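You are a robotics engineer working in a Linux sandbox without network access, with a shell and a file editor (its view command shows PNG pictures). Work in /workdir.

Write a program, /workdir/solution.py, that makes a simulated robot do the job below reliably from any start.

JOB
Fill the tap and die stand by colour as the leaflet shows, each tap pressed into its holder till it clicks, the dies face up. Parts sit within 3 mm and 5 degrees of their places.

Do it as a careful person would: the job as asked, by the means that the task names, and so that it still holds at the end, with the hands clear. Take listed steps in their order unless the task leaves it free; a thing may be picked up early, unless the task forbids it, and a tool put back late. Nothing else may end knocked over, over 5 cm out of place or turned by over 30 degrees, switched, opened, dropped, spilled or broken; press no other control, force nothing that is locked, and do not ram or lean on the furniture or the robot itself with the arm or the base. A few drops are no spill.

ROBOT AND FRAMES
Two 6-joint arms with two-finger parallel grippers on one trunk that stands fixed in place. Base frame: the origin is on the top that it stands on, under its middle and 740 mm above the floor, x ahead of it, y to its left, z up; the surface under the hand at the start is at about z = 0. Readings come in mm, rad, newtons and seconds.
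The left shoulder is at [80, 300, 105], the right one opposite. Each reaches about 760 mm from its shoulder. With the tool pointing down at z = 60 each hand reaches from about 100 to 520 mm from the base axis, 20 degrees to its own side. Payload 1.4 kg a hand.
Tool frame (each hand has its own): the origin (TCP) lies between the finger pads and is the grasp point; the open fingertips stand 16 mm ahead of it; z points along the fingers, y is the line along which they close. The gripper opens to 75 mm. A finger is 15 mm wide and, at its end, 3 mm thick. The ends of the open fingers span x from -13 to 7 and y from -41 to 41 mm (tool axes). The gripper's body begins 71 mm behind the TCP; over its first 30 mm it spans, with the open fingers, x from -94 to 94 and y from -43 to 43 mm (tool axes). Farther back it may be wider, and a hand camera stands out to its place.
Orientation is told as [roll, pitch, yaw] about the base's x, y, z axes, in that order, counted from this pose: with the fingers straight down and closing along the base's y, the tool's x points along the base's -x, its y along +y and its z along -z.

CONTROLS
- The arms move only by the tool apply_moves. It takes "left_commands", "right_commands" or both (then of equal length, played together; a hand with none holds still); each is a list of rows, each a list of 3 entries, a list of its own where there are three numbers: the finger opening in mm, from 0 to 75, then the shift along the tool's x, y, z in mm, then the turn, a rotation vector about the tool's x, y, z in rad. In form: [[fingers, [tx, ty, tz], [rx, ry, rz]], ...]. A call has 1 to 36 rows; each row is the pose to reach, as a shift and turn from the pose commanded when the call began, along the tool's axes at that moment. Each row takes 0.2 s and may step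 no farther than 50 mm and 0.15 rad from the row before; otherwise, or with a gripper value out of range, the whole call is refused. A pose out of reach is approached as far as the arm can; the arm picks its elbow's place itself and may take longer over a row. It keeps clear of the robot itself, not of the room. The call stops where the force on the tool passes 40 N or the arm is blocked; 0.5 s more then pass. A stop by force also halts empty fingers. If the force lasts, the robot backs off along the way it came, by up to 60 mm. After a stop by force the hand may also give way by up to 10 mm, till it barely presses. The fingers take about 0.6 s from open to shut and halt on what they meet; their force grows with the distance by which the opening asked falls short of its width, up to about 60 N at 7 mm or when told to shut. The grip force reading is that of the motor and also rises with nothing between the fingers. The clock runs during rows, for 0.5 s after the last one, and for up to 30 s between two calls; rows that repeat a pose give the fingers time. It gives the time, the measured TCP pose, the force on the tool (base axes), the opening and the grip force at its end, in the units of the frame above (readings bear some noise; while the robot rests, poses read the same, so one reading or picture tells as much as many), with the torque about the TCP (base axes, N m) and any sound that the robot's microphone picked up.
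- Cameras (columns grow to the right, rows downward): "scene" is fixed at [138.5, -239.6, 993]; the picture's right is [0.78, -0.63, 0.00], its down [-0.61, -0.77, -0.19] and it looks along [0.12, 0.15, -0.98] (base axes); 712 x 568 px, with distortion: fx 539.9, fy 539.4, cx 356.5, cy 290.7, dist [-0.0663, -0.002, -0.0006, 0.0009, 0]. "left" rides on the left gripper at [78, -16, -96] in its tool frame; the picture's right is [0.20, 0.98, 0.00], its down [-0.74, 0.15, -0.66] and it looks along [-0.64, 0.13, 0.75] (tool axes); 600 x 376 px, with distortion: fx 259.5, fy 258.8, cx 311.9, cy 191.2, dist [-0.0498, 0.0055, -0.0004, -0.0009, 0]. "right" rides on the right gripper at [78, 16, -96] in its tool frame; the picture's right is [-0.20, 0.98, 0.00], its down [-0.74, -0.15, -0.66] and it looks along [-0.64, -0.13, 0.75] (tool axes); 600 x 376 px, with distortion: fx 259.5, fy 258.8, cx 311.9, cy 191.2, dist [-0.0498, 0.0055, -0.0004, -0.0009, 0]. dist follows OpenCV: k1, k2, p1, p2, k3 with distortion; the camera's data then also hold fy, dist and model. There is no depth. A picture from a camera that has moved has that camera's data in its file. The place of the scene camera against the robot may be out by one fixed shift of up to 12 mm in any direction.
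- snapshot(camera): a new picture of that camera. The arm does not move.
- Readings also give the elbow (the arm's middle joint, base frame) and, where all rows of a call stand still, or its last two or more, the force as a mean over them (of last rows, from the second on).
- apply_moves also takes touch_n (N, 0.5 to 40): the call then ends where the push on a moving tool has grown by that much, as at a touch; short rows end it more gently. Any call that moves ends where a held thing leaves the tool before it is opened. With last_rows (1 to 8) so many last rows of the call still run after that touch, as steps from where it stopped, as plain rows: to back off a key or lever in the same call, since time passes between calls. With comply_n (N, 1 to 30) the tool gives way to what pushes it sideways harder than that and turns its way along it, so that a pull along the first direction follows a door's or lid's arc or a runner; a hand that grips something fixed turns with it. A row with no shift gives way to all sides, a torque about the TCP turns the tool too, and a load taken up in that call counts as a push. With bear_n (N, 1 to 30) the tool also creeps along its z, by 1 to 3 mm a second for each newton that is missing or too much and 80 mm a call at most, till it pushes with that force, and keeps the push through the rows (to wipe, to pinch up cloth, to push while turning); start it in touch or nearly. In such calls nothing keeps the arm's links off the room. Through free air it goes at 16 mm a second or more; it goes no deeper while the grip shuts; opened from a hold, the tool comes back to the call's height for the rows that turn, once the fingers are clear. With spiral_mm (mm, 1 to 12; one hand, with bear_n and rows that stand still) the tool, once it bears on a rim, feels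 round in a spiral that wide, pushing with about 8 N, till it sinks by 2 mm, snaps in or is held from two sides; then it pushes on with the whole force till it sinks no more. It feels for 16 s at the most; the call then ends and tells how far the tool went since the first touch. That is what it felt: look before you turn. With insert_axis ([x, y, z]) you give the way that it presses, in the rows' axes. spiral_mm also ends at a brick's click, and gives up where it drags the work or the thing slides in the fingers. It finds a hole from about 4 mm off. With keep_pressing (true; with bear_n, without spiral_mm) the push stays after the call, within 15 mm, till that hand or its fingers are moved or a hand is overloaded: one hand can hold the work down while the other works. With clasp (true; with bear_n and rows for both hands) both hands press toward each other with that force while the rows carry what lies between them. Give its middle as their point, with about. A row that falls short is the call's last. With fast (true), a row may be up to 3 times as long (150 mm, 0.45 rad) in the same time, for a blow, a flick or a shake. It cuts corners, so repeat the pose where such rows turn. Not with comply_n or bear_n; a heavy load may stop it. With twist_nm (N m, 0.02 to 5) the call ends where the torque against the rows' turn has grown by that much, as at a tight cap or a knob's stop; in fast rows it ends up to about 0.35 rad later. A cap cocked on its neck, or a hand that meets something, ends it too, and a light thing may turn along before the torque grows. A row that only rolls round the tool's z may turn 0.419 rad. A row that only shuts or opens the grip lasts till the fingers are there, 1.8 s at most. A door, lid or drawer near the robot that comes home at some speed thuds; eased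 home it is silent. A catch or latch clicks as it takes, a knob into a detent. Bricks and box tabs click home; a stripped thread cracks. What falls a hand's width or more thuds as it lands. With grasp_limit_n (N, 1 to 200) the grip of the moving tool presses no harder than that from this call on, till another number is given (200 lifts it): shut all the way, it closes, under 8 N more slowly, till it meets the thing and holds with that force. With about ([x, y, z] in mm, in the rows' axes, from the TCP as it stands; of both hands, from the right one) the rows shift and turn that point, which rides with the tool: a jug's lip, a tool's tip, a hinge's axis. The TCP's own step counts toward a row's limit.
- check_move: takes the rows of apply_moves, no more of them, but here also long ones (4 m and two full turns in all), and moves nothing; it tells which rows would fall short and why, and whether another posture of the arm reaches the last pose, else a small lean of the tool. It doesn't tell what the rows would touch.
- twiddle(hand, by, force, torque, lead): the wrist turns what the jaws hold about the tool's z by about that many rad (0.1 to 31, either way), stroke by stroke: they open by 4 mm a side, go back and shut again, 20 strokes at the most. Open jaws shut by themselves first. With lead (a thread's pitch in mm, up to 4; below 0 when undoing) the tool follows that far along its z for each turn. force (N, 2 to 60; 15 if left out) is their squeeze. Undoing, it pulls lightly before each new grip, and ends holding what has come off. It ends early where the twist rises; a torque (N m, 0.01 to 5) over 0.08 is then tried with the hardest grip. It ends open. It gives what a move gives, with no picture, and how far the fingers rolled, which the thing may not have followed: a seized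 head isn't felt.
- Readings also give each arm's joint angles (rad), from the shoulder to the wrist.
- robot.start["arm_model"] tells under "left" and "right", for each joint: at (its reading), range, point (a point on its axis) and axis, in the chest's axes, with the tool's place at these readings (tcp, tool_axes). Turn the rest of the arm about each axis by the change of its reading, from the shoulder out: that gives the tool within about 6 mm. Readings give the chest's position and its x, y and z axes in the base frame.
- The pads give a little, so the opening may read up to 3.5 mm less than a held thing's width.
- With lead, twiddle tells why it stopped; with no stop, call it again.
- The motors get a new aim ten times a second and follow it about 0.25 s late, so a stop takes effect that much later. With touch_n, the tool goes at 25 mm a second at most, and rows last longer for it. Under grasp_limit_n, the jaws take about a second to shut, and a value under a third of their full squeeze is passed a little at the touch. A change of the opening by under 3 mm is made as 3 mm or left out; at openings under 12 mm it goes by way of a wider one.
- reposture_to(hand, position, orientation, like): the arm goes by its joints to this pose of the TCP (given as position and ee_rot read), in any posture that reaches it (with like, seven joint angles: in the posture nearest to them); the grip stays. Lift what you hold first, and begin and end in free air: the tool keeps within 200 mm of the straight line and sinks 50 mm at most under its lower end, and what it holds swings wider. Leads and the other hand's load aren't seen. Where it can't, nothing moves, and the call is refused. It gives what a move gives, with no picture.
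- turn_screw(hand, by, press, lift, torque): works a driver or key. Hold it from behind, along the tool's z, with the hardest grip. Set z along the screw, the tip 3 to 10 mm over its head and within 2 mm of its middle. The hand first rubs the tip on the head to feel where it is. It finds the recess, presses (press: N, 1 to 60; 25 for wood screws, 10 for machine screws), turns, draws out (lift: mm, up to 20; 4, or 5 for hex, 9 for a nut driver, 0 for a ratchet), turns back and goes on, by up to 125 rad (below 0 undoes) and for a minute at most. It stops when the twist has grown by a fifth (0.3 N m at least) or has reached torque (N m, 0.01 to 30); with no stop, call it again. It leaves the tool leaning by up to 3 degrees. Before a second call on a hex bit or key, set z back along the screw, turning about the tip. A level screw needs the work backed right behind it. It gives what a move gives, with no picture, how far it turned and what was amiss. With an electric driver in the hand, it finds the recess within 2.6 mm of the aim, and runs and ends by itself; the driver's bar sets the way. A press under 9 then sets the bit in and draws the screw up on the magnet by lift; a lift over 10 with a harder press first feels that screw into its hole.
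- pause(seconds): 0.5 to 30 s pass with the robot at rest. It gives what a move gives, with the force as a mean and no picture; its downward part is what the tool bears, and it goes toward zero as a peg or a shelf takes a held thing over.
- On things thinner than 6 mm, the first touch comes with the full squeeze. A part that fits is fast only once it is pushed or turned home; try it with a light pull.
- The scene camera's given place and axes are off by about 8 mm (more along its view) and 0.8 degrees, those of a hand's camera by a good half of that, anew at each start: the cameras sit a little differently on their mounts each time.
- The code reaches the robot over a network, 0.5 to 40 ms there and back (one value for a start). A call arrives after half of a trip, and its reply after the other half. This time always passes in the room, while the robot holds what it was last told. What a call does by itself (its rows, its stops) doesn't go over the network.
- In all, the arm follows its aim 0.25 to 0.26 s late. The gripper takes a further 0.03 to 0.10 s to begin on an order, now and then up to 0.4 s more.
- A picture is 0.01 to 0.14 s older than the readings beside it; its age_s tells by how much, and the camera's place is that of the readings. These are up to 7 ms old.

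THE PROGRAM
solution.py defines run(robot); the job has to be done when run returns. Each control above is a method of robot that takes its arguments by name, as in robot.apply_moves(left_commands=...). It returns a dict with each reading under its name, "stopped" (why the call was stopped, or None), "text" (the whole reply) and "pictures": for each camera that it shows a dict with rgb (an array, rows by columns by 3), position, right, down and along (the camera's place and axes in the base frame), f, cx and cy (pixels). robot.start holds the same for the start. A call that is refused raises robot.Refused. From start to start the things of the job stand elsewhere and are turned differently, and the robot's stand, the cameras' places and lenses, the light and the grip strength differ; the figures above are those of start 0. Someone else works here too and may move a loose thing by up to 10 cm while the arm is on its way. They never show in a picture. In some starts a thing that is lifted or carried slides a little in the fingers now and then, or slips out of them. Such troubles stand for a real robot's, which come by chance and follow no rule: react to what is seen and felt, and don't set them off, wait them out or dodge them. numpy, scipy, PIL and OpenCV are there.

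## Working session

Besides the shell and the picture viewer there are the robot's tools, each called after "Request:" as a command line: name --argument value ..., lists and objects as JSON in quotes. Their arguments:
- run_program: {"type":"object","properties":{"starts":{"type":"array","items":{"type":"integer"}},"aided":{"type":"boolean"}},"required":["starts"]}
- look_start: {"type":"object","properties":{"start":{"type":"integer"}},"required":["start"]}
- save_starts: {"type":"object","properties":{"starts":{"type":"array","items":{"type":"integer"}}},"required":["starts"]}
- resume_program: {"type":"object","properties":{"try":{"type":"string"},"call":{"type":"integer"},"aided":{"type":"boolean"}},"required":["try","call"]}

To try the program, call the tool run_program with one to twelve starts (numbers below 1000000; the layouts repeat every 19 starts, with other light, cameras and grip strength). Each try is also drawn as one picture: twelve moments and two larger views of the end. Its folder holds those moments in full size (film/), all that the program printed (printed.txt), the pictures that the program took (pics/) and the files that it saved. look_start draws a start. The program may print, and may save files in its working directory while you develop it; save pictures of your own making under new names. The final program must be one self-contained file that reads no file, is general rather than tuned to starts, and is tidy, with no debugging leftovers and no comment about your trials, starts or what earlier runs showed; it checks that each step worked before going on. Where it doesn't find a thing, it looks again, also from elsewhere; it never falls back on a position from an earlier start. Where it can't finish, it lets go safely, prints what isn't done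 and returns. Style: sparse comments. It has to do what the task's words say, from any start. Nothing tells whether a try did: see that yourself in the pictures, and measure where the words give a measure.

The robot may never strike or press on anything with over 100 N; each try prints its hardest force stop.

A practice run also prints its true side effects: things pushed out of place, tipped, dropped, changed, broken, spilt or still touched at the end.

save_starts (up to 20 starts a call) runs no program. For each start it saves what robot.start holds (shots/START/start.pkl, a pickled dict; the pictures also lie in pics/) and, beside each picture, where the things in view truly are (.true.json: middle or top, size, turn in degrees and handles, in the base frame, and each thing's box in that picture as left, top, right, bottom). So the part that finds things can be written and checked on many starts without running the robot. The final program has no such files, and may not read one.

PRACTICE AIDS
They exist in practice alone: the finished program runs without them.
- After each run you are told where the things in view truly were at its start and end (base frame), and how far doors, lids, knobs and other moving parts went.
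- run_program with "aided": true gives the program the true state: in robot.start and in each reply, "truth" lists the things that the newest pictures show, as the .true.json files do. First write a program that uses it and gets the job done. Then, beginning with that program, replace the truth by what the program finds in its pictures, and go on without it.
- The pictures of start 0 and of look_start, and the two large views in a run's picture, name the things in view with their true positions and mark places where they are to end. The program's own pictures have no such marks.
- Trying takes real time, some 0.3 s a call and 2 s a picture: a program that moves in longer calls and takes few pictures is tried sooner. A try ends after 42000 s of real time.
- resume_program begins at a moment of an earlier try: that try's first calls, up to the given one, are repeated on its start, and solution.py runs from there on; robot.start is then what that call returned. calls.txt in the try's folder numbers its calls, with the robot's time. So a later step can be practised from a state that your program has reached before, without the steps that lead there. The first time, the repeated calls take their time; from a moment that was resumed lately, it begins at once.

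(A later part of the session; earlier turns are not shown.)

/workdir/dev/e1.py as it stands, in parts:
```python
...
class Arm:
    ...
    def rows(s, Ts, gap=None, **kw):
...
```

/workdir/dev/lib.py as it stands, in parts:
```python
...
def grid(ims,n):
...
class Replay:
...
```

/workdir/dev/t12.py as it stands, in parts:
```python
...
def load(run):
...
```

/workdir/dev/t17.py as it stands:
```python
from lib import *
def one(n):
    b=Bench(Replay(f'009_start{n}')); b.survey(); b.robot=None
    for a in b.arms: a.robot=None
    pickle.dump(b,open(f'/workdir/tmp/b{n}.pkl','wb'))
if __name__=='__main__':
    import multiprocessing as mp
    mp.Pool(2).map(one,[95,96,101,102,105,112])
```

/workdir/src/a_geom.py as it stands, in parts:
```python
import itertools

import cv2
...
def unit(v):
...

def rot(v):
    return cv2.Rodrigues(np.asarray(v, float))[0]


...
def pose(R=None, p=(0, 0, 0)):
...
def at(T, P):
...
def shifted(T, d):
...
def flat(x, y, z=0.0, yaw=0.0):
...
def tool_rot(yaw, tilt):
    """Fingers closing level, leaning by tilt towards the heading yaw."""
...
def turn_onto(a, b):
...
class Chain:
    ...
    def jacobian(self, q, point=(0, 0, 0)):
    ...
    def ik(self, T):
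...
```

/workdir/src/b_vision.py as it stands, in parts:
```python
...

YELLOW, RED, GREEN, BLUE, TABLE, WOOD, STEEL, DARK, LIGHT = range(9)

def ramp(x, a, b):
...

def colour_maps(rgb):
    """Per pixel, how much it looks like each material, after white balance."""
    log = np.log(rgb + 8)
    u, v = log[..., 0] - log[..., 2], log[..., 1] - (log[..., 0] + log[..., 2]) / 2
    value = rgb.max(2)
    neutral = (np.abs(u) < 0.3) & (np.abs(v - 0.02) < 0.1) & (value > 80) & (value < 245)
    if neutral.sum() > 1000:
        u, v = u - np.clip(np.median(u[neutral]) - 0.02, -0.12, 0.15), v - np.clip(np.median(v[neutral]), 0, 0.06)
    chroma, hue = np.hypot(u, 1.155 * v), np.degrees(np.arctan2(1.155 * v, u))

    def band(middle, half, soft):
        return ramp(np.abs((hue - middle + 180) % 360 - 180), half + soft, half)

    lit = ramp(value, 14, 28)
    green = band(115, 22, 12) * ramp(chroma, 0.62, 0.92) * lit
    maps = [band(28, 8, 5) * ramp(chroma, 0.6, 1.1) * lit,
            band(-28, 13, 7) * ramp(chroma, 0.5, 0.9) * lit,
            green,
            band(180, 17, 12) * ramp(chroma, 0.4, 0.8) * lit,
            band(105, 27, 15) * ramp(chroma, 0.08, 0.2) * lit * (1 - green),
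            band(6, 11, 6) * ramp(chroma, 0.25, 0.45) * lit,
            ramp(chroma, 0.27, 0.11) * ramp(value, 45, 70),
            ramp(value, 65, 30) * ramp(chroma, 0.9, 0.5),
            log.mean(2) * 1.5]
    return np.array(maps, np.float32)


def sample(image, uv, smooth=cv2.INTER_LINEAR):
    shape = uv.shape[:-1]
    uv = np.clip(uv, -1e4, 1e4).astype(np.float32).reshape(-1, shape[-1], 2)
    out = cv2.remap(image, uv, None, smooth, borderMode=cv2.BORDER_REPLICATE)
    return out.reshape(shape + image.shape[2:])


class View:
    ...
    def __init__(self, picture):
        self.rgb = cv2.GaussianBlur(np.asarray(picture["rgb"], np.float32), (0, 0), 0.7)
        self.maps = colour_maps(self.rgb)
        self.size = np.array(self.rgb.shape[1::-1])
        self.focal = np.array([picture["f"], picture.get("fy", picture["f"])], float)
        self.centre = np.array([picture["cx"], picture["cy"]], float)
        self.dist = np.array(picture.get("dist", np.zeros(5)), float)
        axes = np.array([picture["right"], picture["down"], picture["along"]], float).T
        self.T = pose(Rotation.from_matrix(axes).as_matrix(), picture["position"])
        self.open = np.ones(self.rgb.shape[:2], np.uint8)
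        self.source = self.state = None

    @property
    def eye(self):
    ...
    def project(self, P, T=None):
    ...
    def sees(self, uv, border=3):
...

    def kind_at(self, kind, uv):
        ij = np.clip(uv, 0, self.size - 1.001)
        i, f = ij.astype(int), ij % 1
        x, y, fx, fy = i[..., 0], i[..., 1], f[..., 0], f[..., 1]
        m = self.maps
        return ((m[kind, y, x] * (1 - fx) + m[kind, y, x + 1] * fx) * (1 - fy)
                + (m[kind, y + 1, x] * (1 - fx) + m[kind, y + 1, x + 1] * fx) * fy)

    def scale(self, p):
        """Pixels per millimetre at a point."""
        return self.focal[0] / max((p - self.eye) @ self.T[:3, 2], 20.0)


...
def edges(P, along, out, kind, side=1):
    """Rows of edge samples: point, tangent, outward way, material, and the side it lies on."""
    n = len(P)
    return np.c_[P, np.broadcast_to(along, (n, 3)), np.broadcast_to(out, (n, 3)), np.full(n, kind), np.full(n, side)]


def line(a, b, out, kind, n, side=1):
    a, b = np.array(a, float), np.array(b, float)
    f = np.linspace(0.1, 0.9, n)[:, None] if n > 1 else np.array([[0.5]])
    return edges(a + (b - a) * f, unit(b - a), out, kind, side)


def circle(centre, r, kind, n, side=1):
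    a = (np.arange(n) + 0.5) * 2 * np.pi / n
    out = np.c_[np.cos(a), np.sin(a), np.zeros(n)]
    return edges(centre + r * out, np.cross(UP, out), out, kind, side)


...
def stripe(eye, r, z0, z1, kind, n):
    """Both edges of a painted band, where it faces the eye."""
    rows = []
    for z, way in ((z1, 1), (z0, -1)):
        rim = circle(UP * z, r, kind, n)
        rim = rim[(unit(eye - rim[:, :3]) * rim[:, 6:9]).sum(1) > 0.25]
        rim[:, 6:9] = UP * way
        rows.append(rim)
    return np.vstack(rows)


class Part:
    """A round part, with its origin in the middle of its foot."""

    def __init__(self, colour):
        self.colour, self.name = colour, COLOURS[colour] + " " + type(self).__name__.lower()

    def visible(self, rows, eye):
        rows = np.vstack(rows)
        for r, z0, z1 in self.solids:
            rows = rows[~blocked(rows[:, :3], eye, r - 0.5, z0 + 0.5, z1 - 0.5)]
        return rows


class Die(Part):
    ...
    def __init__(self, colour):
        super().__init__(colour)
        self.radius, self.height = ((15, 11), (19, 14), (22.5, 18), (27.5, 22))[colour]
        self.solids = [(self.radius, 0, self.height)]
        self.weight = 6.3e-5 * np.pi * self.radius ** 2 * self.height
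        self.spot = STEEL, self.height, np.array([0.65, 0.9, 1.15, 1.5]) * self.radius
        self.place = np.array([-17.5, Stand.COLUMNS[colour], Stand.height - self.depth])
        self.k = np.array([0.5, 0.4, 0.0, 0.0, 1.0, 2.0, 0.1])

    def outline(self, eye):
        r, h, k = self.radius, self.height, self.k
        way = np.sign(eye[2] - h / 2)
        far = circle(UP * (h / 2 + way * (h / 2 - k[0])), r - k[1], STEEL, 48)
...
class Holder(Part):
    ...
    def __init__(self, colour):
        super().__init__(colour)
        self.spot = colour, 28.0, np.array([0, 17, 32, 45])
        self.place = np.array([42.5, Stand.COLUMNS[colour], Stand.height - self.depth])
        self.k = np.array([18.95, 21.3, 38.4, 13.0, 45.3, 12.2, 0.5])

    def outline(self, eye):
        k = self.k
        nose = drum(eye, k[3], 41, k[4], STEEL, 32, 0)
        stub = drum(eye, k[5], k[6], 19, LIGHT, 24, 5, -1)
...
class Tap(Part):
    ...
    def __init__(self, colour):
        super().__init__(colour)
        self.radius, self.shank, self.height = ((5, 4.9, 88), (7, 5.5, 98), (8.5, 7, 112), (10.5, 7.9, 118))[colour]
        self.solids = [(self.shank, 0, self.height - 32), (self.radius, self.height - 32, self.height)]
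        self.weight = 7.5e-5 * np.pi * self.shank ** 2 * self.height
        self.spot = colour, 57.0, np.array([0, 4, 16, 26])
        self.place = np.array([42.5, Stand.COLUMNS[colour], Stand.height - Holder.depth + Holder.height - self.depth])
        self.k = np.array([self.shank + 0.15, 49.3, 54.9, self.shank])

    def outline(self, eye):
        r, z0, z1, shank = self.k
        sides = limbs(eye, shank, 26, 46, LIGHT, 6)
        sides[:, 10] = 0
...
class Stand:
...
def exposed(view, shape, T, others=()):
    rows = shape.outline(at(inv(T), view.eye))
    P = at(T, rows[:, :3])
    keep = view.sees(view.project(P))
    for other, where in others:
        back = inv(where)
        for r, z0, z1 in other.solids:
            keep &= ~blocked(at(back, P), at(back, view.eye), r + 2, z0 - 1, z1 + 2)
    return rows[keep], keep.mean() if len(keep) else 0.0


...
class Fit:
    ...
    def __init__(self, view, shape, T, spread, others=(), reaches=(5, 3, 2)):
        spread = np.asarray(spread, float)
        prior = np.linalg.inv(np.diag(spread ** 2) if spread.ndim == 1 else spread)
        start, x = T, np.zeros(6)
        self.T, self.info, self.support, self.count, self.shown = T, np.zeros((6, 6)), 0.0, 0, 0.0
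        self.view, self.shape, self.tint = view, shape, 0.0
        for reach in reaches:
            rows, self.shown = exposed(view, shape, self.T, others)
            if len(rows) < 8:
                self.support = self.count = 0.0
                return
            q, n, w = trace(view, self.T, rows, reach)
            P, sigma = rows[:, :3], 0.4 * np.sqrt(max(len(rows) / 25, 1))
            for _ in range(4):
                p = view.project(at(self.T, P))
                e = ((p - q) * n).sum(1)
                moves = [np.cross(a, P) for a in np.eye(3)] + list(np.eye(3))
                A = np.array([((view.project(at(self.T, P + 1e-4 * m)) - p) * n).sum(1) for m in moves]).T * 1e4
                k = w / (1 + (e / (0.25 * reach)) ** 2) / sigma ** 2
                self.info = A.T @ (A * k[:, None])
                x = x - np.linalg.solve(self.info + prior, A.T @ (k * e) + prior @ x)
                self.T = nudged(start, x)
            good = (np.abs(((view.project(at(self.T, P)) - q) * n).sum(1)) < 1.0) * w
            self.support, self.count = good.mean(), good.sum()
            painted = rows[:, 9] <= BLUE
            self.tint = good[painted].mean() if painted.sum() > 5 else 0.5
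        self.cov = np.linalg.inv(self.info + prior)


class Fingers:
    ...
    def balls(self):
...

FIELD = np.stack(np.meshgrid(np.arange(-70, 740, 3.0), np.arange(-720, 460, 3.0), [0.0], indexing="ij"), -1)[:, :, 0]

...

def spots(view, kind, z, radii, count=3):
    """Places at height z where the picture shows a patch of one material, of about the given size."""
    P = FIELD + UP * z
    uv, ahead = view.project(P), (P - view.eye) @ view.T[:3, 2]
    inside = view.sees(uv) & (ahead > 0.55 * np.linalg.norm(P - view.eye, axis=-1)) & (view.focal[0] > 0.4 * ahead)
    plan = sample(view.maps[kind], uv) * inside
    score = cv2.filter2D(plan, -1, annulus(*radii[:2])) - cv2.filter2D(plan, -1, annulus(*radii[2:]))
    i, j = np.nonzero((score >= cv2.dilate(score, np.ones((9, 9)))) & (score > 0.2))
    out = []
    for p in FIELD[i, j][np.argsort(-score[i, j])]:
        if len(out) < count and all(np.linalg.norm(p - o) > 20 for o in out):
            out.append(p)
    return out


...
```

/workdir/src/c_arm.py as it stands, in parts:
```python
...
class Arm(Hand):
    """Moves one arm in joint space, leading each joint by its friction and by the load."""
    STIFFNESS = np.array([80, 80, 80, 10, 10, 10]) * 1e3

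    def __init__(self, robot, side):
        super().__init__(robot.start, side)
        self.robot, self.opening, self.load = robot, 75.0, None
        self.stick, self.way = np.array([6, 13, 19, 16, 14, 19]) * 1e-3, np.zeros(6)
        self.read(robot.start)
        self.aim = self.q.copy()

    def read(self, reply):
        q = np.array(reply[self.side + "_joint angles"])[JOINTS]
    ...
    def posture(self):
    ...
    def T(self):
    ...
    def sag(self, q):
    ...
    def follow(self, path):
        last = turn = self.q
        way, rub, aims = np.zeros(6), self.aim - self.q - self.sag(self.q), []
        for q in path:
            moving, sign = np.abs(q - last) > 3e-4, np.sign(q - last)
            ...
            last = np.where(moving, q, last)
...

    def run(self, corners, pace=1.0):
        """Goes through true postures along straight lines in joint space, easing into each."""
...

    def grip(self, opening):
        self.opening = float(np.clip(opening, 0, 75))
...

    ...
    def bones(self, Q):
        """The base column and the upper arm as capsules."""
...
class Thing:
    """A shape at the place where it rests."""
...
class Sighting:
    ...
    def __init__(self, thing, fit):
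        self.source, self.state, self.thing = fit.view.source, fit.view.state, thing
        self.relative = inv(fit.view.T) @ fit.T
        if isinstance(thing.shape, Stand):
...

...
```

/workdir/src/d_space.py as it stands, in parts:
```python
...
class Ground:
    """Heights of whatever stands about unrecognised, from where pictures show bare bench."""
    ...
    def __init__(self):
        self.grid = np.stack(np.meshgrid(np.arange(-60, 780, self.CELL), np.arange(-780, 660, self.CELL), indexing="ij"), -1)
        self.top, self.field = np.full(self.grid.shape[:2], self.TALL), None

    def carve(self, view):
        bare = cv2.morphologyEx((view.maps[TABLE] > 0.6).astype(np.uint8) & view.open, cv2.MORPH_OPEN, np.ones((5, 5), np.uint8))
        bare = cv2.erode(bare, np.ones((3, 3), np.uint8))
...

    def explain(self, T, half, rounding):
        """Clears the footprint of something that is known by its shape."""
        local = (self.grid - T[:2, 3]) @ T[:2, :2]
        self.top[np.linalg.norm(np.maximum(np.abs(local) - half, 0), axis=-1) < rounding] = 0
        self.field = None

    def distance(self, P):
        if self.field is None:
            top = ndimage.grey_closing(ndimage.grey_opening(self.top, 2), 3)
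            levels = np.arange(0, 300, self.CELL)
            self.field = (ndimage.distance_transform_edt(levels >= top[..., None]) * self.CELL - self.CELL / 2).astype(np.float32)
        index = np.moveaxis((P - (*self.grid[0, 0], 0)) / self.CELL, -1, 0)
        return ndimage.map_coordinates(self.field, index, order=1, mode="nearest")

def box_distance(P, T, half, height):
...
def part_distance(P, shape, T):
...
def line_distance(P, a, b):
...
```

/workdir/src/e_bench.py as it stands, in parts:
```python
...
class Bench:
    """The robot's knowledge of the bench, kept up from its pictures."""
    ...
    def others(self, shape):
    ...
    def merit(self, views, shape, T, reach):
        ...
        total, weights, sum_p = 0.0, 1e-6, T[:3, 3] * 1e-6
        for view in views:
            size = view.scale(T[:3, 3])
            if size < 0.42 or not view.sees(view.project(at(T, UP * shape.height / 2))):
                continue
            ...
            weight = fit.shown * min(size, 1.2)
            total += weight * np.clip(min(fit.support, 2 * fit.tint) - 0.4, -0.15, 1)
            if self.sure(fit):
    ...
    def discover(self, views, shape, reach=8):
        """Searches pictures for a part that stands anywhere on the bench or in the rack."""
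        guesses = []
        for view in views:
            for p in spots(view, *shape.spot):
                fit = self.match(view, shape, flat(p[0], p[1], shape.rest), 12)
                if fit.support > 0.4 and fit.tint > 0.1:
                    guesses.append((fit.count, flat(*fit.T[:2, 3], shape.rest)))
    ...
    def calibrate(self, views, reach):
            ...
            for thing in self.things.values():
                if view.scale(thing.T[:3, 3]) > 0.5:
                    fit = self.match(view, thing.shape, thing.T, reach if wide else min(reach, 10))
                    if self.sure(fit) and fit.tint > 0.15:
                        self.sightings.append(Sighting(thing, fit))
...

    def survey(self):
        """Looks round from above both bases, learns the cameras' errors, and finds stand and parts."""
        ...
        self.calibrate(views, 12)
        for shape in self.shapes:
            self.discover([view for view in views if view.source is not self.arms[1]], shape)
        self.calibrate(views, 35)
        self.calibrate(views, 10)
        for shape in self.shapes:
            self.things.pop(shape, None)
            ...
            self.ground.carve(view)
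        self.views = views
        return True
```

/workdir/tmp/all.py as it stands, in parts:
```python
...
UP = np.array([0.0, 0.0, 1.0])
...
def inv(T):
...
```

```bash
cd /workdir && python3 - <<'E'
s=open('src/b_vision.py').read()
a=s.index('def colour_maps'); b=s.index('def sample(')
s=s[:a]+'''def colour_maps(rgb):
    """Per pixel, how much it looks like each material, after white balance."""
    log, value = np.log(rgb + 8), rgb.max(2)
    rg, gb = log[..., 0] - log[..., 1], log[..., 1] - log[..., 2]
    neutral = (np.abs(rg) < 0.16) & (np.abs(gb - 0.05) < 0.17) & (gb - rg < 0.3) & (value > 80) & (value < 245)
    cast = (np.median(rg[neutral]), np.median(gb[neutral])) if neutral.sum() > 1000 else (0, 0.06)
    rg, gb, lit = rg - float(cast[0]), gb - float(cast[1]), ramp(value, 14, 28)
    yellow = ramp(gb - 1.4 * np.abs(rg), 0.1, 0.8)
    red = ramp(rg - 0.45 * np.maximum(gb, 0), 0.05, 0.55)
    green = ramp(np.minimum(-rg, 1.5 * gb), 0.4, 0.9)
    blue = ramp(-rg - gb - 2 * np.maximum(gb, 0), 0.15, 0.9)
    table = ramp(np.minimum(-rg, 2 * gb), 0.06, 0.16) * (1 - green)
    wood = ramp(np.minimum(rg, gb), 0.1, 0.27) * ramp(np.maximum(red, yellow), 0.8, 0.3)
    steel = ramp(np.hypot(rg, gb), 0.24, 0.08) * ramp(value, 45, 70)
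    return np.array([m * lit for m in (yellow, red, green, blue, table, wood, steel)] + [log.mean(2) * 1.5], np.float32)


'''+s[b:]
s=s.replace("WOOD, STEEL, DARK, LIGHT = range(9)","WOOD, STEEL, LIGHT = range(8)")
s=s.replace("self.view, self.shape, self.tint = view, shape, 0.0","self.view, self.camera, self.shape = view, view.T, shape")
s=s.replace('''            painted = rows[:, 9] <= BLUE
            self.tint = good[painted].mean() if painted.sum() > 5 else 0.5
''','')
s=s.replace(".sum(1) > 0.25]",".sum(1) > 0.35]")
a=s.index('    def kind_at'); b=s.index('    def scale(')
s=s[:a]+'''    def kind_at(self, kind, uv):
        uv = np.clip(uv, 0, self.size - 1.001)
        uv[..., 1] += kind * self.size[1]
        return sample(self.maps.reshape(-1, self.size[0]), uv)

'''+s[b:]
s=s.replace("uv = np.clip(uv, -1e4, 1e4).astype(np.float32).reshape(-1, shape[-1], 2)","uv = np.clip(uv, -3e4, 3e4).astype(np.float32).reshape(-1, shape[-1], 2)")
s=s.replace('''    P = FIELD + UP * z
    uv, ahead = view.project(P), (P - view.eye) @ view.T[:3, 2]
    inside = view.sees(uv) & (ahead > 0.55 * np.linalg.norm(P - view.eye, axis=-1)) & (view.focal[0] > 0.4 * ahead)
    plan = sample(view.maps[kind], uv) * inside
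''','''    key = z, view.T.tobytes()
    if view.plan[0] != key:
        P = FIELD + UP * z
        uv, ahead = view.project(P), (P - view.eye) @ view.T[:3, 2]
        view.plan = key, uv, view.sees(uv) & (ahead > 0.55 * np.linalg.norm(P - view.eye, axis=-1)) & (view.focal[0] > 0.4 * ahead)
    plan = sample(view.maps[kind], view.plan[1]) * view.plan[2]
''').replace("        self.source = self.state = None\n","        self.source, self.state, self.plan = None, None, (None,)\n")
s=s.replace("def spots(view, kind, z, radii, count=3):","def spots(view, kind, z, radii, count=3, allowed=True):")
s=s.replace("& (score > 0.2))","& (score > 0.2) & allowed)")
s=s.replace("FIELD = np.stack(np.meshgrid(np.arange(-70, 740, 3.0), np.arange(-720, 460, 3.0), [0.0], indexing=\"ij\"), -1)[:, :, 0]",
"FIELD = np.mgrid[-70:740:3, -720:460:3, 0:1].astype(float)[..., 0].transpose(1, 2, 0)")
open('src/b_vision.py','w').write(s)
s=open('src/c_arm.py').read()
s=s.replace("inv(fit.view.T) @ fit.T","inv(fit.camera) @ fit.T")
open('src/c_arm.py','w').write(s)
s=open('src/d_space.py').read()
s=s.replace('''    def distance(self, P):''','''    def near_bare(self, P, reach=35):
        far = ndimage.distance_transform_edt(ndimage.grey_closing(self.top, 3) > 0) * self.CELL
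        return ndimage.map_coordinates(far, np.moveaxis((P[..., :2] - self.grid[0, 0]) / self.CELL, -1, 0), order=0, mode="nearest") < reach

    def distance(self, P):''')
s=s.replace("        self.top, self.field = np.full(self.grid.shape[:2], self.TALL), None\n\n    def carve(self, view):\n","        self.top, self.field = np.full(self.grid.shape[:2], self.TALL), None\n\n    def carve(self, view):\n")
open('src/d_space.py','w').write(s)
s=open('src/e_bench.py').read()
s=s.replace("np.clip(min(fit.support, 2 * fit.tint) - 0.4, -0.15, 1)","np.clip(fit.support - 0.45, -0.1, 1)").replace(" and fit.tint > 0.15","").replace(" and fit.tint > 0.1","")
s=s.replace('''        guesses = []
        for view in views:
            for p in spots(view, *shape.spot):''','''        guesses, allowed = [], self.ground.near_bare(FIELD)
        for view in views:
            for p in spots(view, *shape.spot, allowed=allowed):''')
s=s.replace('''        for shape in self.shapes:
            self.discover([view for view in views if view.source is not self.arms[1]], shape)
        self.calibrate(views, 35)
        self.calibrate(views, 10)
''','''        trusted = [view for view in views if view.source is not self.arms[1]]
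        self.chart(trusted)
        for shape in self.shapes:
            self.discover(trusted[::2], shape)
        self.calibrate(views, 35)
        self.calibrate(views, 10)
        self.chart(views)
''').replace('''        for view in views:
            self.ground.carve(view)
        self.views = views''','''        self.views = views''').replace('''    def survey(self):''','''    def chart(self, views):
        self.ground = Ground()
        for view in views:
            self.ground.carve(view)

    def survey(self):''')
open('src/e_bench.py','w').write(s)
E
cd dev; export OMP_NUM_THREADS=1 OPENBLAS_NUM_THREADS=1; python3 t16.py | grep -v '^  \['; python3 - <<'E' | head -30
from lib import *
import cProfile,pstats
b=Bench(Replay('009_start96')); cProfile.run('b.survey()','/tmp/p'); pstats.Stats('/tmp/p').sort_stats('cumtime').print_stats(22)
E
```

```text
95 True 39s stand [ 362.8  -153.69] yaw -0.3 first [0, 0, 1, 0, 0, 1, 0, 1, 1, 1, 1, 0, 0, 1, 1, 1, 1, 0, 1, 0, 1, 0, 1]
yd[0, -3]2.25 rd[0, 0]2.06/-0.13 gd[1, -2]5.24/-0.05 bd[0, -1]3.62/-0.38 yh[-2, -3]2.12/-0.98 rh[-2, -3]3.55/-0.5 gh[-2, -2]2.48 bh[-3, -2]2.74/2.06 yt[-1, -1]4.34/-0.39 rt[0, -1]3.94/0.63 gt[1, -2]3.07/-0.51 bt[0, -1]3.94/-0.15
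  sightings [68, 57, 45] err [1.39 3.23 7.11]
96 True 36s stand [ 318.37 -154.31] yaw -0.8 first [0, 0, 0, 0, 0, 1, 0, 0, 0, 1, 1, 0, 1, 0, 1, 0, 1, 1, 0, 1, 0, 0, 0]
yd[9, -5]2.39/-0.46 rd[9, -4]2.8/-0.33 gd[8, -4]4.2/-0.04 bd[8, 1]2.75/-0.59 yh[2, -2]2.81/-0.37 rh[3, -4]3.64/-0.88 gh[2, 0]2.52 bh[2, -3]3.31/-0.76 yt[6, -2]3.37/-0.15 rt[7, -1]3.26/0.37 gt[7, -3]2.0/-0.46 bt[8, -2]4.0/-0.24
  sightings [49, 58, 43] err [1.35 3.1  6.33]
101 True 34s stand [ 365.14 -405.36] yaw -0.7 first [0, 0, 1, 1, 0, 1, 0, 1, 0, 0, 0, 0, 1, 0, 1, 0, 1, 0, 0, 0, 1, 0, 1]
yd[2, -7]2.51/-0.09 rd[5, -2]4.69/-0.36 gd[4, -4]4.7/-0.61 bd[5, -1]3.09/-1.06 yh[0, -3]0.88/-1.15 rh[2, -5]1.72/-0.65 gh[-1, -4]1.75 bh[-1, -5]2.08/2.0 yt[2, -4]1.64/-0.52 rt[4, -1]2.42/0.04 gt[2, -5]1.88/0.41 bt[4, -3]3.36/-0.01
  sightings [61, 33, 5] err [1.33 3.08 5.21]
102 True 38s stand [ 255.53 -151.52] yaw -0.3 first [0, 0, 0, 0, 0, 1, 0, 0, 0, 1, 0, 0, 0, 0, 1, 0, 1, 0, 0, 0, 0, 0, 0]
yd[-7, 0]4.89/-0.8 rd[-7, -1]2.82/-0.4 gd[-8, -1]4.78/-0.21 bd[-8, 3]2.36 yh[-10, 0]2.76/-0.57 rh[-9, -1]5.04/-0.77 gh[-9, 1]2.18/-0.9 bh[-9, 0]4.46 yt[-8, 0]3.54/-0.5 rt[-7, 1]2.8/0.51 gt[-7, 0]2.63/-0.37 bt[-7, 0]2.74/-0.17
  sightings [63, 61, 29] err [1.33 3.18 6.96]
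105 True 36s stand [ 354.79 -204.96] yaw -0.0 first [0, 0, 0, 0, 0, 1, 0, 0, 1, 1, 0, 0, 1, 1, 0, 1, 1, 0, 1, 0, 1, 0, 0]
yd[-9, -3]2.39/-0.34 rd[-9, -3]4.03/-0.52 gd[-9, -3]5.24/-0.17 bd[-9, -2]3.96/-0.68 yh[-10, -3]2.29/-0.6 rh[-11, -3]1.84/-0.26 gh[-10, -3]1.66 bh[-9, -3]2.15 yt[-10, -3]3.1/-0.31 rt[-9, -2]3.48/0.35 gt[-9, -3]1.94/-0.42 bt[-9, -3]3.25/0.17
  sightings [61, 49, 25] err [1.17 2.43 4.65]
112 True 34s stand [ 357.58 -201.37] yaw 0.3 first [0, 0, 0, 1, 0, 1, 0, 0, 1, 0, 1, 0, 0, 1, 0, 1, 1, 0, 1, 0, 1, 0, 0]
yd[-16, 7]1.31/0.97 rd[-8, 0]4.06/-0.25 gd[-9, 2]3.11/-0.09 bd[-9, -1]2.64/-0.23 yh[-5, 0]2.64/-1.06 rh[-6, 1]2.25/1.95 gh[-5, -1]1.8/-0.7 bh[-5, 1]1.97/-0.63 yt[-9, 0]3.33/-0.25 rt[-8, -1]2.79/0.23 gt[-8, 0]2.79/0.26 bt[-7, 0]2.94/-0.04
  sightings [60, 47, 5] err [1.29 3.03 5.21]
Fri Jan  1 03:35:34 2027    /tmp/p

         30621854 function calls (30556564 primitive calls) in 43.192 seconds

   Ordered by: cumulative time
   List reduced from 346 to 22 due to restriction <22>

   ncalls  tottime  percall  cumtime  percall filename:lineno(function)
        1    0.000    0.000   43.193   43.193 {built-in method builtins.exec}
        1    0.000    0.000   43.193   43.193 <string>:1(<module>)
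        1    0.001    0.001   43.193   43.193 /workdir/tmp/all.py:1015(survey)
     2318    0.059    0.000   31.115    0.013 /workdir/tmp/all.py:940(match)
     2474    1.486    0.001   27.171    0.011 /workdir/tmp/all.py:464(__init__)
       24    0.010    0.000   26.824    1.118 /workdir/tmp/all.py:976(discover)
     8646    0.467    0.000   15.991    0.002 /workdir/tmp/all.py:410(exposed)
        4    0.006    0.001   10.525    2.631 /workdir/tmp/all.py:994(calibrate)
       76    0.011    0.000    8.857    0.117 /workdir/tmp/all.py:962(merit)
   235863    7.173    0.000    8.337    0.000 /workdir/tmp/all.py:204(project)
     2138    0.194    0.000    5.930    0.003 /workdir/tmp/all.py:444(best_shift)
   155074    4.158    0.000    5.301    0.000 /workdir/tmp/all.py:280(blocked)
      452    0.181    0.000    4.279    0.009 /workdir/tmp/all.py:537(spots)
    32064    0.370    0.000    3.793    0.000 /workdir/tmp/all.py:253(circle)
    74360    0.229    0.000    3.348    0.000 /workdir/tmp/all.py:241(edges)
     2168    0.022    0.000    3.183    0.001 /workdir/tmp/all.py:359(outline)
    42296    0.253    0.000    2.929    0.000 /workdir/tmp/all.py:247(line)
   826535    2.923    0.000    2.923    0.000 {method 'reduce' of 'numpy.ufunc' objects}
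     6504    0.106    0.000    2.849    0.000 /workdir/tmp/all.py:292(drum)
```

```bash
cd /workdir && python3 - <<'E'
s=open('src/a_geom.py').read()
s=s.replace('''def rot(v):''','''def cross(a, b):
    a, b = np.asarray(a), np.asarray(b)
    return a[..., [1, 2, 0]] * b[..., [2, 0, 1]] - a[..., [2, 0, 1]] * b[..., [1, 2, 0]]


def norm(v):
    return np.linalg.norm(v, axis=-1)


def rot(v):''').replace("np.cross(","cross(").replace("import itertools\n","import functools\nimport itertools\n")
open('src/a_geom.py','w').write(s)
s=open('src/b_vision.py').read()
s=s.replace("np.cross(","cross(")
s=s.replace('''    n = len(P)
    return np.c_[P, np.broadcast_to(along, (n, 3)), np.broadcast_to(out, (n, 3)), np.full(n, kind), np.full(n, side)]
''','''    rows = np.empty((len(P), 11))
    rows[:, :3], rows[:, 3:6], rows[:, 6:9], rows[:, 9], rows[:, 10] = P, along, out, kind, side
    return rows
''').replace('''    a = (np.arange(n) + 0.5) * 2 * np.pi / n
    out = np.c_[np.cos(a), np.sin(a), np.zeros(n)]
    return edges(centre + r * out, cross(UP, out), out, kind, side)
''','''    out, along = spokes(n)
    return edges(centre + r * out, along, out, kind, side)
''').replace('''def circle(''','''@functools.cache
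def spokes(n):
    a = (np.arange(n) + 0.5) * 2 * np.pi / n
    out = np.c_[np.cos(a), np.sin(a), np.zeros(n)]
    return out, cross(UP, out)


def circle(''').replace("    f = np.linspace(0.1, 0.9, n)[:, None] if n > 1 else np.array([[0.5]])\n","    f = 0.1 + 0.8 * np.arange(n)[:, None] / max(n - 1, 1)\n")
s=s.replace('''    for other, where in others:
        back = inv(where)
''','''    for other, where in others:
        if isinstance(shape, Part) and norm(cross(where[:3, 3] - T[:3, 3], unit(view.eye - T[:3, 3]))) > other.height + shape.height + 30:
            continue
        back = inv(where)
''')
s=s.replace('''                p = view.project(at(self.T, P))
                e = ((p - q) * n).sum(1)
                moves = [cross(a, P) for a in np.eye(3)] + list(np.eye(3))
                A = np.array([((view.project(at(self.T, P + 1e-4 * m)) - p) * n).sum(1) for m in moves]).T * 1e4
''','''                p = view.project(at(self.T, P + 1e-4 * np.eye(4, 3, -1)[:, None]))
                e, slope = ((p[0] - q) * n).sum(1), ((p[1:] - p[0]) * n).sum(2).T * 1e4
                A = np.hstack([cross(P, slope), slope])
''')
s=s.replace('''        self.k = np.array([0.5, 0.4, 0.0, 0.0, 1.0, 2.0, 0.1])
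''','''        self.k = np.array([0.5, 0.4, 0.0, 0.0, 1.0, 2.0, 0.1])

    def hold(self, tilt):
        return PAD, (3.5, 5, 6.5, 8)[self.colour] + toe(tilt)
''').replace('''        self.k = np.array([18.95, 21.3, 38.4, 13.0, 45.3, 12.2, 0.5])
''','''        self.k = np.array([18.95, 21.3, 38.4, 13.0, 45.3, 12.2, 0.5])

    def hold(self, tilt):
        return PAD, 24 + toe(tilt)
''').replace('''        self.k = np.array([self.shank + 0.15, 49.3, 54.9, self.shank])
''','''        self.k = np.array([self.shank + 0.15, 49.3, 54.9, self.shank])

    def hold(self, tilt):
        return np.array([-2.0, 0, 3]), self.height - 12
''').replace('''class Part:''','''PAD = np.array([0.0, 0.0, 12.0])


def toe(tilt):
    """How far the fingertips reach below the pad's point."""
    return 4 * np.cos(tilt) + 6 * abs(np.sin(tilt))


class Part:''')
open('src/b_vision.py','w').write(s)

s=open('src/c_arm.py').read()
s=s.replace("np.cross(","cross(")
s=s.replace("way, rub, aims = np.zeros(6), self.aim - self.q - self.sag(self.q), []","way, rub, aims = np.zeros(6), np.zeros(6), []")
s=s.replace('''    def grip(self, opening):''','''    def settle(self, point, goal, sideways, upward, along=UP, tries=8):
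        """Brings a point of the tool near a goal, moving as few joints as will do; errors are measured across `along`."""
        W = np.array([[1, 0, -along[0] / along[2]], [0, 1, -along[1] / along[2]], [0, 0, sideways / upward]])
        for _ in range(tries):
            miss, J = W @ (goal - at(self.T, point)), W @ self.chain.jacobian(self.posture, point)[:3]
            if max(norm(miss[:2]), abs(miss[2])) < sideways:
                return True
            choices = []
            for joints in (list(c) for n in (1, 2, 3) for c in itertools.combinations(range(6), n)):
                A, step = J[:, joints], np.zeros(6)
                step[joints] = np.linalg.solve(A.T @ A + np.eye(len(joints)) * 20 ** 2, A.T @ miss)
                scatter = ((A * self.SCATTER[joints]) ** 2).sum()
                choices.append((norm(miss - J @ step) ** 2 + norm(20 * step) ** 2 + 0.5 * scatter, step))
            self.follow([self.q + min(choices, key=lambda c: c[0])[1]])
        return False

    def grip(self, opening):''').replace('''    STIFFNESS = np.array([80, 80, 80, 10, 10, 10]) * 1e3
''','''    STIFFNESS = np.array([80, 80, 80, 10, 10, 10]) * 1e3
    SCATTER = np.array([2, 3.5, 3.5, 3.5, 3, 3.5]) * 1e-3
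''')
open('src/c_arm.py','w').write(s)

s=open('src/d_space.py').read()
s=s.replace('''            top = ndimage.grey_closing(ndimage.grey_opening(self.top, 2), 3)
''','''            top = ndimage.grey_closing(ndimage.grey_opening(self.top, 2), 3)
            # The tall things ahead are the leaflets, which lean back.
            for i in np.nonzero(self.grid[:, 0, 0] > 400)[0]:
                top[i] = np.where(top[i] < self.TALL, top[i], np.minimum(np.maximum(top[i - 1], 15) + 2.3 * self.CELL, top[i]))
''')
s=s.replace('''    def explain(self, T, half, rounding):
        """Clears the footprint of something that is known by its shape."""
        local = (self.grid - T[:2, 3]) @ T[:2, :2]
        self.top[np.linalg.norm(np.maximum(np.abs(local) - half, 0), axis=-1) < rounding] = 0
''','''    def explain(self, T, half, rounding, height=0):
        """Clears the footprint of something that is known by its shape."""
        inside = norm(np.maximum(np.abs((self.grid - T[:2, 3]) @ T[:2, :2]) - half, 0)) < rounding
        self.top[inside] = np.minimum(self.top[inside], height)
''')
s=s.replace("ndimage.distance_transform_edt(levels >= top[..., None]) * self.CELL - self.CELL / 2","ndimage.distance_transform_edt(levels >= top[..., None]) * self.CELL - self.CELL / 2")
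open('src/d_space.py','w').write(s)

s=open('src/e_bench.py').read()
s=s.replace("view.scale(thing.T[:3, 3]) > 0.5:","view.scale(thing.T[:3, 3]) > 0.42:")
s=s.replace('''        self.views = views
''','''        self.chart(views)
        self.explain()
        self.views = views  #D
''').replace('''    def survey(self):''','''    def explain(self):
        """Takes what is known by its shape out of the height map."""
        taps = np.array([t.T[:2, 3] for s, t in self.things.items() if isinstance(s, Tap)])
        if self.rack is None and len(taps) == 4:
            along = np.linalg.svd(taps - taps.mean(0))[2][0]
            self.rack = flat(*taps.mean(0), 0, np.arctan2(along[1], along[0]))
        if self.rack is not None:
            self.ground.explain(self.rack, self.RACK_HALF, 12)
        self.ground.explain(self.stand.T, Stand.half, 12)
        self.ground.explain(self.stand.T, Stand.half + (-45, 30), 10, 10)
        for arm in self.arms:
            self.ground.explain(flat(*arm.chain.base), (40, 100), 10, 10)
            self.ground.explain(flat(*arm.chain.base), 0, 125, 10)
        for shape, thing in self.things.items():
            for z in np.linspace(0, shape.height, 5):
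                self.ground.explain(flat(*at(thing.T, UP * z)[:2]), 0, shape.radius + 12)

    def home(self, shape):
        """Where a part belongs."""
        return flat(*at(self.stand.T, shape.place))

    def on_stand(self, p):
        return (np.abs(at(inv(self.stand.T), p)[:2]) < Stand.half).all()

    def survey(self):''')
open('src/e_bench.py','w').write(s)
E
cat > src/f_plan.py <<'E'


# ---------------------------------------------------------------- planning

class Move:
    """One way to carry a part: the arm, its grasp and the part's pose in the hand, and where the part is put."""

    def __init__(self, cost, arm, grasp, held, target):
        self.cost, self.arm, self.grasp, self.held, self.target = cost, arm, grasp, held, target


def opening(shape, spare=22):
    return min(2 * shape.radius + spare, 75)


def backed(T, distance):
    return shifted(T, -distance * T[:3, 2])


class Planner:
    TILTS = np.radians([-30, -20, -10, 0, 10, 20, 27, 34, 40, 45, 50])
    TURNS = np.radians([0] + [s * a for a in range(12, 121, 12) for s in (1, -1)])
    APPROACH, HOVER = 45.0, 14.0

    def __init__(self, bench):
        self.bench, self.random = bench, np.random.default_rng(0)

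    def clearance(self, arm, Q, gap, held=None, skip=(), onto=None):
        """For each posture, the distances to things around, and to what lies beneath."""
        bench = self.bench
        C, r = arm.balls(Q, gap, held)
        near = np.minimum(bench.ground.distance(C), norm(C[..., :2]) - 55)
        for shape, thing in bench.things.items():
            if shape not in skip:
                close = (norm(C[..., :2] - thing.T[:2, 3]) < shape.height + 90) & (C[..., 2] < 240)
                near[close] = np.minimum(near[close], part_distance(C[close], shape, thing.T))
        if bench.rack is not None:
            near = np.minimum(near, box_distance(C, bench.rack, bench.RACK_HALF, bench.RACK_HEIGHT))
        for a, b, radius in arm.bones(Q):
            near[:, :-7] = np.minimum(near[:, :-7], line_distance(C[:, :-7], a, b) - radius + 6)
        for other in bench.arms:
            if other is not arm:
                centres, radii = other.balls(other.posture[None], 75)
                for p, radius in zip(centres[0, -11:], radii[-11:] + 12):
                    near = np.minimum(near, norm(C - p) - radius)
                near = np.minimum(near, norm(C - at(other.T, (-25, 0, -35))) - 85)
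                for a, b, radius in other.bones(other.posture[None]):
                    near = np.minimum(near, line_distance(C, a, b) - radius)
        table, stand = C[..., 2] + (0 if onto else -30), box_distance(C, bench.stand.T, Stand.half, Stand.height)
        if onto:
            (stand if onto == "stand" else table)[:, :-20] += 15
        return (near - r).min(1), (np.minimum(table, stand) - r).min(1)

    def costs(self, arm, lines, gap, skip, onto):
        """What each line of tool poses costs: infinite where it is out of reach or touches something."""
        costs, reached, Q = np.full(len(lines), np.inf), [], []
        for i, line in enumerate(lines):
            postures = list(itertools.takewhile(lambda q: q is not None, map(arm.chain.ik, line)))
            margin = min(map(arm.chain.margin, postures)) if len(postures) == len(line) else 0
            if margin > 0.06:
                q = postures[0]
                costs[i] = 10 * np.exp(-margin / 0.08) + 0.8 * q[5] ** 2 + 2 * (q[4] - np.pi / 2) ** 2 + 4 * np.exp(-q[2] / 0.25)
                reached.append(i)
                Q += postures
        if reached:
            clear = np.minimum(*self.clearance(arm, np.array(Q), gap, None, skip, onto)).reshape(len(reached), -1).min(1)
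            costs[reached] += np.where(clear > 1, 50 * np.exp(-np.maximum(clear, 0) / 5), np.inf)
        return costs

    def lift(self, shape, T):
        """How far a part has to rise to be free of its seat."""
        seated = self.bench.on_stand(T[:3, 3]) or isinstance(shape, Tap) and T[2, 2] > 0.7
        return shape.depth + self.HOVER if seated else self.HOVER

    def line(self, shape, T, G):
        """The tool's poses round a grasp G of a part at T: there, on the way in, and lifted."""
        raised = shifted(G, UP * self.lift(shape, T))
        return [G, raised, backed(G, self.APPROACH / 3), backed(G, self.APPROACH * 2 / 3), backed(G, self.APPROACH)]

    def best_line(self, arm, shape, T, poses):
        skip = [s for s in self.bench.shapes if s is shape]
        onto = "stand" if self.bench.on_stand(T[:3, 3]) else "table"
        costs = self.costs(arm, [self.line(shape, T, G) for G in poses], opening(shape), skip, onto)
        return costs.min(), poses[costs.argmin()]

    def headings(self, arm, T):
        d = T[:2, 3] - arm.chain.base
        return np.arctan2(d[1], d[0]) + self.TURNS

    def grasps(self, arm, shape, T, tilts=TILTS):
        """The best grasp for each tilt."""
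        if norm(T[:2, 3] - arm.chain.base) > 720:
            return
        for tilt in tilts:
            pad, z = shape.hold(tilt)
            poses = [pose(R, at(T, UP * z) - R @ pad) for R in (tool_rot(yaw, tilt) for yaw in self.headings(arm, T))]
            cost, G = self.best_line(arm, shape, T, poses)
            if np.isfinite(cost):
                yield cost + 2 * (tilt - 0.2) ** 2, G

    def placing(self, arm, shape, held, target):
        """The best tool pose that puts a held part upright on the target."""
        axis = held[:3, 2]
        tilt = np.arctan2(-axis[0], -axis[2])
        R = tool_rot(0, tilt)
        R = turn_onto(R @ axis, UP) @ R
        poses = [pose(M, target[:3, 3] - M @ held[:3, 3]) for M in (rot(UP * yaw) @ R for yaw in self.headings(arm, target))]
        cost, G = self.best_line(arm, shape, target, poses)
        return cost + 5 * tilt ** 2 * self.bench.on_stand(target[:3, 3]), G

    def direct(self, shape, T, target, arms=None):
        best = Move(np.inf, None, None, None, target)
        for arm in arms or self.bench.arms:
            if norm(target[:2, 3] - arm.chain.base) < 680:
                for cost, G in sorted(self.grasps(arm, shape, T), key=lambda g: g[0]):
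                    if cost < best.cost:
                        cost += self.placing(arm, shape, inv(G) @ T, target)[0]
                        if cost < best.cost:
                            best = Move(cost, arm, G, inv(G) @ T, target)
        return best

    def free_spots(self, shape, count=6):
        """Clear places on the bench between the arms, where a part can be set down for a new grasp."""
        bench = self.bench
        P = np.mgrid[90:480:15, -330:260:15, 20:21].reshape(3, -1).T.astype(float)
        room = np.minimum(bench.ground.distance(P), box_distance(P, bench.stand.T, Stand.half, Stand.height))
        if bench.rack is not None:
            room = np.minimum(room, box_distance(P, bench.rack, bench.RACK_HALF, bench.RACK_HEIGHT) - 10)
        for other, T in bench.others(shape):
            room = np.minimum(room, part_distance(P, other, T))
        reach = np.array([norm(P[:, :2] - arm.chain.base) for arm in bench.arms])
        merit = np.minimum(room, 75) - 0.15 * np.maximum(reach - 400, 0).sum(0) - 0.5 * np.maximum(220 - reach, 0).sum(0)
        spots = []
        for p in P[np.argsort(-merit)][np.sort(-merit) < 0][:400]:
            if len(spots) < count and all(norm(p[:2] - s[:2, 3]) > 50 for s in spots):
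                spots.append(flat(*p[:2]))
        return [s for s in spots if room[np.argmin(norm(P[:, :2] - s[:2, 3]))] > shape.radius + 12]

    def choose(self, shape):
        """The next move for a part: home if that is safe, else to a place from which it is."""
        T, home = self.bench.things[shape].T, self.bench.home(shape)
        best = self.direct(shape, T, home)
        if best.cost > 12 and not isinstance(shape, Tap):
            for spot in self.free_spots(shape):
                onward = self.direct(shape, spot, home).cost + 4
                if onward < best.cost:
                    move = self.direct(shape, T, spot)
                    move.cost += onward
                    best = min(best, move, key=lambda m: m.cost)
        return best if np.isfinite(best.cost) else None

    def route(self, arm, goal, gap, held=None):
        """Corner postures of a clear way to a goal posture, or None."""
        start = arm.posture
        ends = np.array(self.clearance(arm, np.array([start, goal]), gap, held)) - 2
        levers = np.array([420, 420, 330, 230, 190, 100])

        def shortfall(corners):
            lengths = norm(np.diff(corners, axis=0) * levers)
            marks = np.r_[0, np.cumsum(lengths)]
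            s = np.linspace(0, marks[-1], int(marks[-1] / 14) + 2)
            Q = np.array([np.interp(s, marks, q) for q in corners.T]).T
            wanted = np.minimum(np.minimum(ends[:, :1] + 0.12 * s, ends[:, 1:] + 0.12 * (marks[-1] - s)), 24)
            clear = np.array(self.clearance(arm, Q, gap, held))
            return (wanted - clear).max() + 100 * (clear[0].min() < min(3, ends[0].min()))

        best = np.array([start, goal])
        worst = shortfall(best)
        for spread, count in ((0.15, 1), (0.3, 1), (0.2, 2), (0.4, 2), (0.5, 1), (0.6, 2)):
            if worst <= 0:
                break
            f = np.sort(self.random.uniform(-0.1, 1.1, (300, count, 1)).clip(0, 1), 1)
            vias = start + (goal - start) * f + self.random.normal(0, spread, (300, count, 6)) * (0.4, 1, 1, 1, 0.4, 0.6)
            vias = np.clip(vias, arm.chain.limits[:, 0] + 0.1, arm.chain.limits[:, 1] - 0.1)
            roomy = np.minimum(*self.clearance(arm, vias.reshape(-1, 6), gap, held)).reshape(300, -1).min(1) > 20
            ways = [np.vstack([start, via, goal]) for via in vias[roomy]]
            for way in sorted(ways, key=lambda w: norm(np.diff(w, axis=0) * levers).sum())[:40]:
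                miss = shortfall(way)
                if miss < worst:
                    best, worst = way, miss
                if worst <= 0:
                    break
        self.worst = worst  #D
        return best[1:] if worst < 14 else None
E
cd dev; export OMP_NUM_THREADS=1 OPENBLAS_NUM_THREADS=1; time python3 t17.py; cat > t20.py <<'E'
from lib import *
def desc(G): 
    return '(yaw %d tilt %d)'%(np.degrees(np.arctan2(-G[0,1],G[1,1])),round(np.degrees(np.arctan2(-G[2,0],-G[2,2]))))
def one(n):
    b=pickle.load(open(f'/workdir/tmp/b{n}.pkl','rb')); p=Planner(b); out=f'{n}: '
    for s in b.shapes:
        t=time.time(); m=p.choose(s)
        if m is None: out+=f'{s.name} NONE; '
        else:
            out+=f'{s.name[0]}{s.name.split()[1][0]} {m.arm.side[0]}{desc(m.grasp)} {m.cost:.1f}'
            if not b.on_stand(m.target[:3,3]): out+=f' via {m.target[:2,3]}'
            r=p.route(m.arm,m.arm.chain.ik(backed(m.grasp,45)),opening(s)); out+=f' r{None if r is None else len(r)}/{p.worst:.0f} {time.time()-t:.0f}s; '
        b.things[s]=Thing(s,b.home(s))
    return out
if __name__=='__main__':
    import multiprocessing as mp
    print('\n'.join(mp.Pool(2).map(one,[95,96,101,102,105,112])))
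E
python3 t20.py
```

```text
95: yd l(yaw -35 tilt 34) 6.6 r1/-1 0s; rd l(yaw -89 tilt 20) 4.4 r1/-1 0s; gd r(yaw 39 tilt 34) 7.4 r3/-2 1s; bd r(yaw 130 tilt 10) 3.3 r3/-2 1s; yh r(yaw 8 tilt 10) 2.3 r1/-2 0s; rh r(yaw 13 tilt 20) 2.6 r1/-7 0s; gh r(yaw 97 tilt 0) 3.8 r2/-1 0s; bh r(yaw -3 tilt 20) 1.9 r1/-7 0s; yt r(yaw 34 tilt 20) 2.0 r1/-0 0s; rt r(yaw 34 tilt 20) 1.4 r2/-0 0s; gt r(yaw 42 tilt 34) 2.3 r1/-2 0s; bt r(yaw 51 tilt 20) 1.1 r1/-1 0s; 
96: yd l(yaw -48 tilt 27) 6.3 r1/-2 0s; rd l(yaw -43 tilt 10) 17.5 via [165. -45.] r2/-2 5s; gd l(yaw 10 tilt 10) 8.4 via [180. -45.] r1/-2 5s; bd r(yaw 8 tilt -20) 8.2 r3/5 2s; yh r(yaw -25 tilt 10) 2.1 r1/-4 0s; rh r(yaw -13 tilt 20) 2.5 r1/-7 0s; gh r(yaw -43 tilt -10) 9.4 r1/-2 0s; bh r(yaw -24 tilt 20) 3.0 r1/-2 0s; yt l(yaw -19 tilt 20) 1.6 r1/-1 0s; rt r(yaw 70 tilt 20) 1.3 r2/-0 0s; gt r(yaw 47 tilt 27) 1.4 r1/-2 0s; bt r(yaw 74 tilt 20) 1.1 r1/-1 0s; 
101: yd r(yaw -17 tilt 40) 10.6 r2/-2 1s; rd r(yaw 36 tilt 20) 4.8 r2/-2 1s; gd r(yaw 96 tilt 10) 5.9 r2/-2 0s; bd r(yaw 108 tilt 10) 2.8 r2/-0 0s; yh r(yaw -69 tilt 34) 3.4 r1/-6 0s; rh r(yaw 2 tilt 10) 6.4 r1/-7 0s; gh r(yaw -72 tilt 10) 2.1 r1/-5 0s; bh r(yaw -14 tilt 20) 3.0 r1/-3 0s; yt r(yaw -7 tilt 20) 1.2 r2/-2 0s; rt r(yaw -9 tilt 20) 1.5 r1/-2 0s; gt r(yaw 26 tilt 20) 1.0 r1/-2 0s; bt r(yaw 20 tilt 20) 1.0 r1/-2 0s; 
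102: yd l(yaw -106 tilt -20) 45.0 r2/0 4s; rd l(yaw -28 tilt 27) 11.0 r1/1 1s; gd r(yaw 71 tilt 27) 7.1 r3/-1 1s; bd l(yaw 133 tilt -20) 13.9 via [105. -60.] rNone/18 4s; yh r(yaw -90 tilt 34) 6.5 r1/-7 0s; rh r(yaw 23 tilt 20) 2.8 r1/-7 0s; gh r(yaw 31 tilt -10) 3.6 r1/-7 0s; bh r(yaw 0 tilt 10) 1.7 r1/-7 0s; yt l(yaw -22 tilt 20) 1.6 r2/-0 0s; rt r(yaw 85 tilt 20) 1.4 r1/-1 0s; gt r(yaw 49 tilt 20) 1.4 r1/-2 0s; bt r(yaw 64 tilt 20) 1.0 r2/-0 0s; 
105: yd r(yaw 103 tilt 45) 29.1 r1/-2 4s; rd r(yaw 45 tilt 0) 11.4 r3/-1 1s; gd r(yaw 12 tilt 20) 5.8 r2/-1 1s; bd r(yaw 70 tilt 20) 3.7 r3/-2 1s; yh r(yaw -63 tilt 34) 5.0 r1/-7 0s; rh r(yaw 0 tilt 50) 43.6 via [150.  75.] r1/-2 3s; gh r(yaw -57 tilt -10) 11.1 r1/-2 0s; bh r(yaw -67 tilt 34) 5.0 r1/-7 0s; yt r(yaw 18 tilt 20) 1.5 r2/-1 0s; rt r(yaw 20 tilt 20) 1.4 r2/-0 0s; gt r(yaw 37 tilt 27) 1.5 r1/-2 0s; bt r(yaw 48 tilt 20) 0.9 r1/-1 0s; 
112: yd l(yaw -38 tilt 45) 28.5 r3/-2 4s; rd r(yaw 30 tilt 20) 3.8 r3/-1 1s; gd r(yaw 35 tilt 27) 4.0 r1/-2 0s; bd r(yaw 92 tilt 34) 5.6 r2/-0 2s; yh r(yaw -59 tilt 27) 3.7 r1/-8 0s; rh r(yaw -5 tilt 20) 2.7 r1/-7 0s; gh r(yaw -15 tilt 0) 2.7 r1/-3 0s; bh r(yaw -65 tilt 34) 5.5 r1/-7 0s; yt r(yaw 26 tilt 20) 1.4 r1/-0 0s; rt r(yaw 90 tilt 20) 1.5 r1/-1 0s; gt r(yaw 44 tilt 20) 1.0 r1/-2 0s; bt r(yaw 57 tilt 20) 0.9 r2/-0 0s; 
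real	1m15.282s
user	2m21.151s
sys	0m3.149s
```

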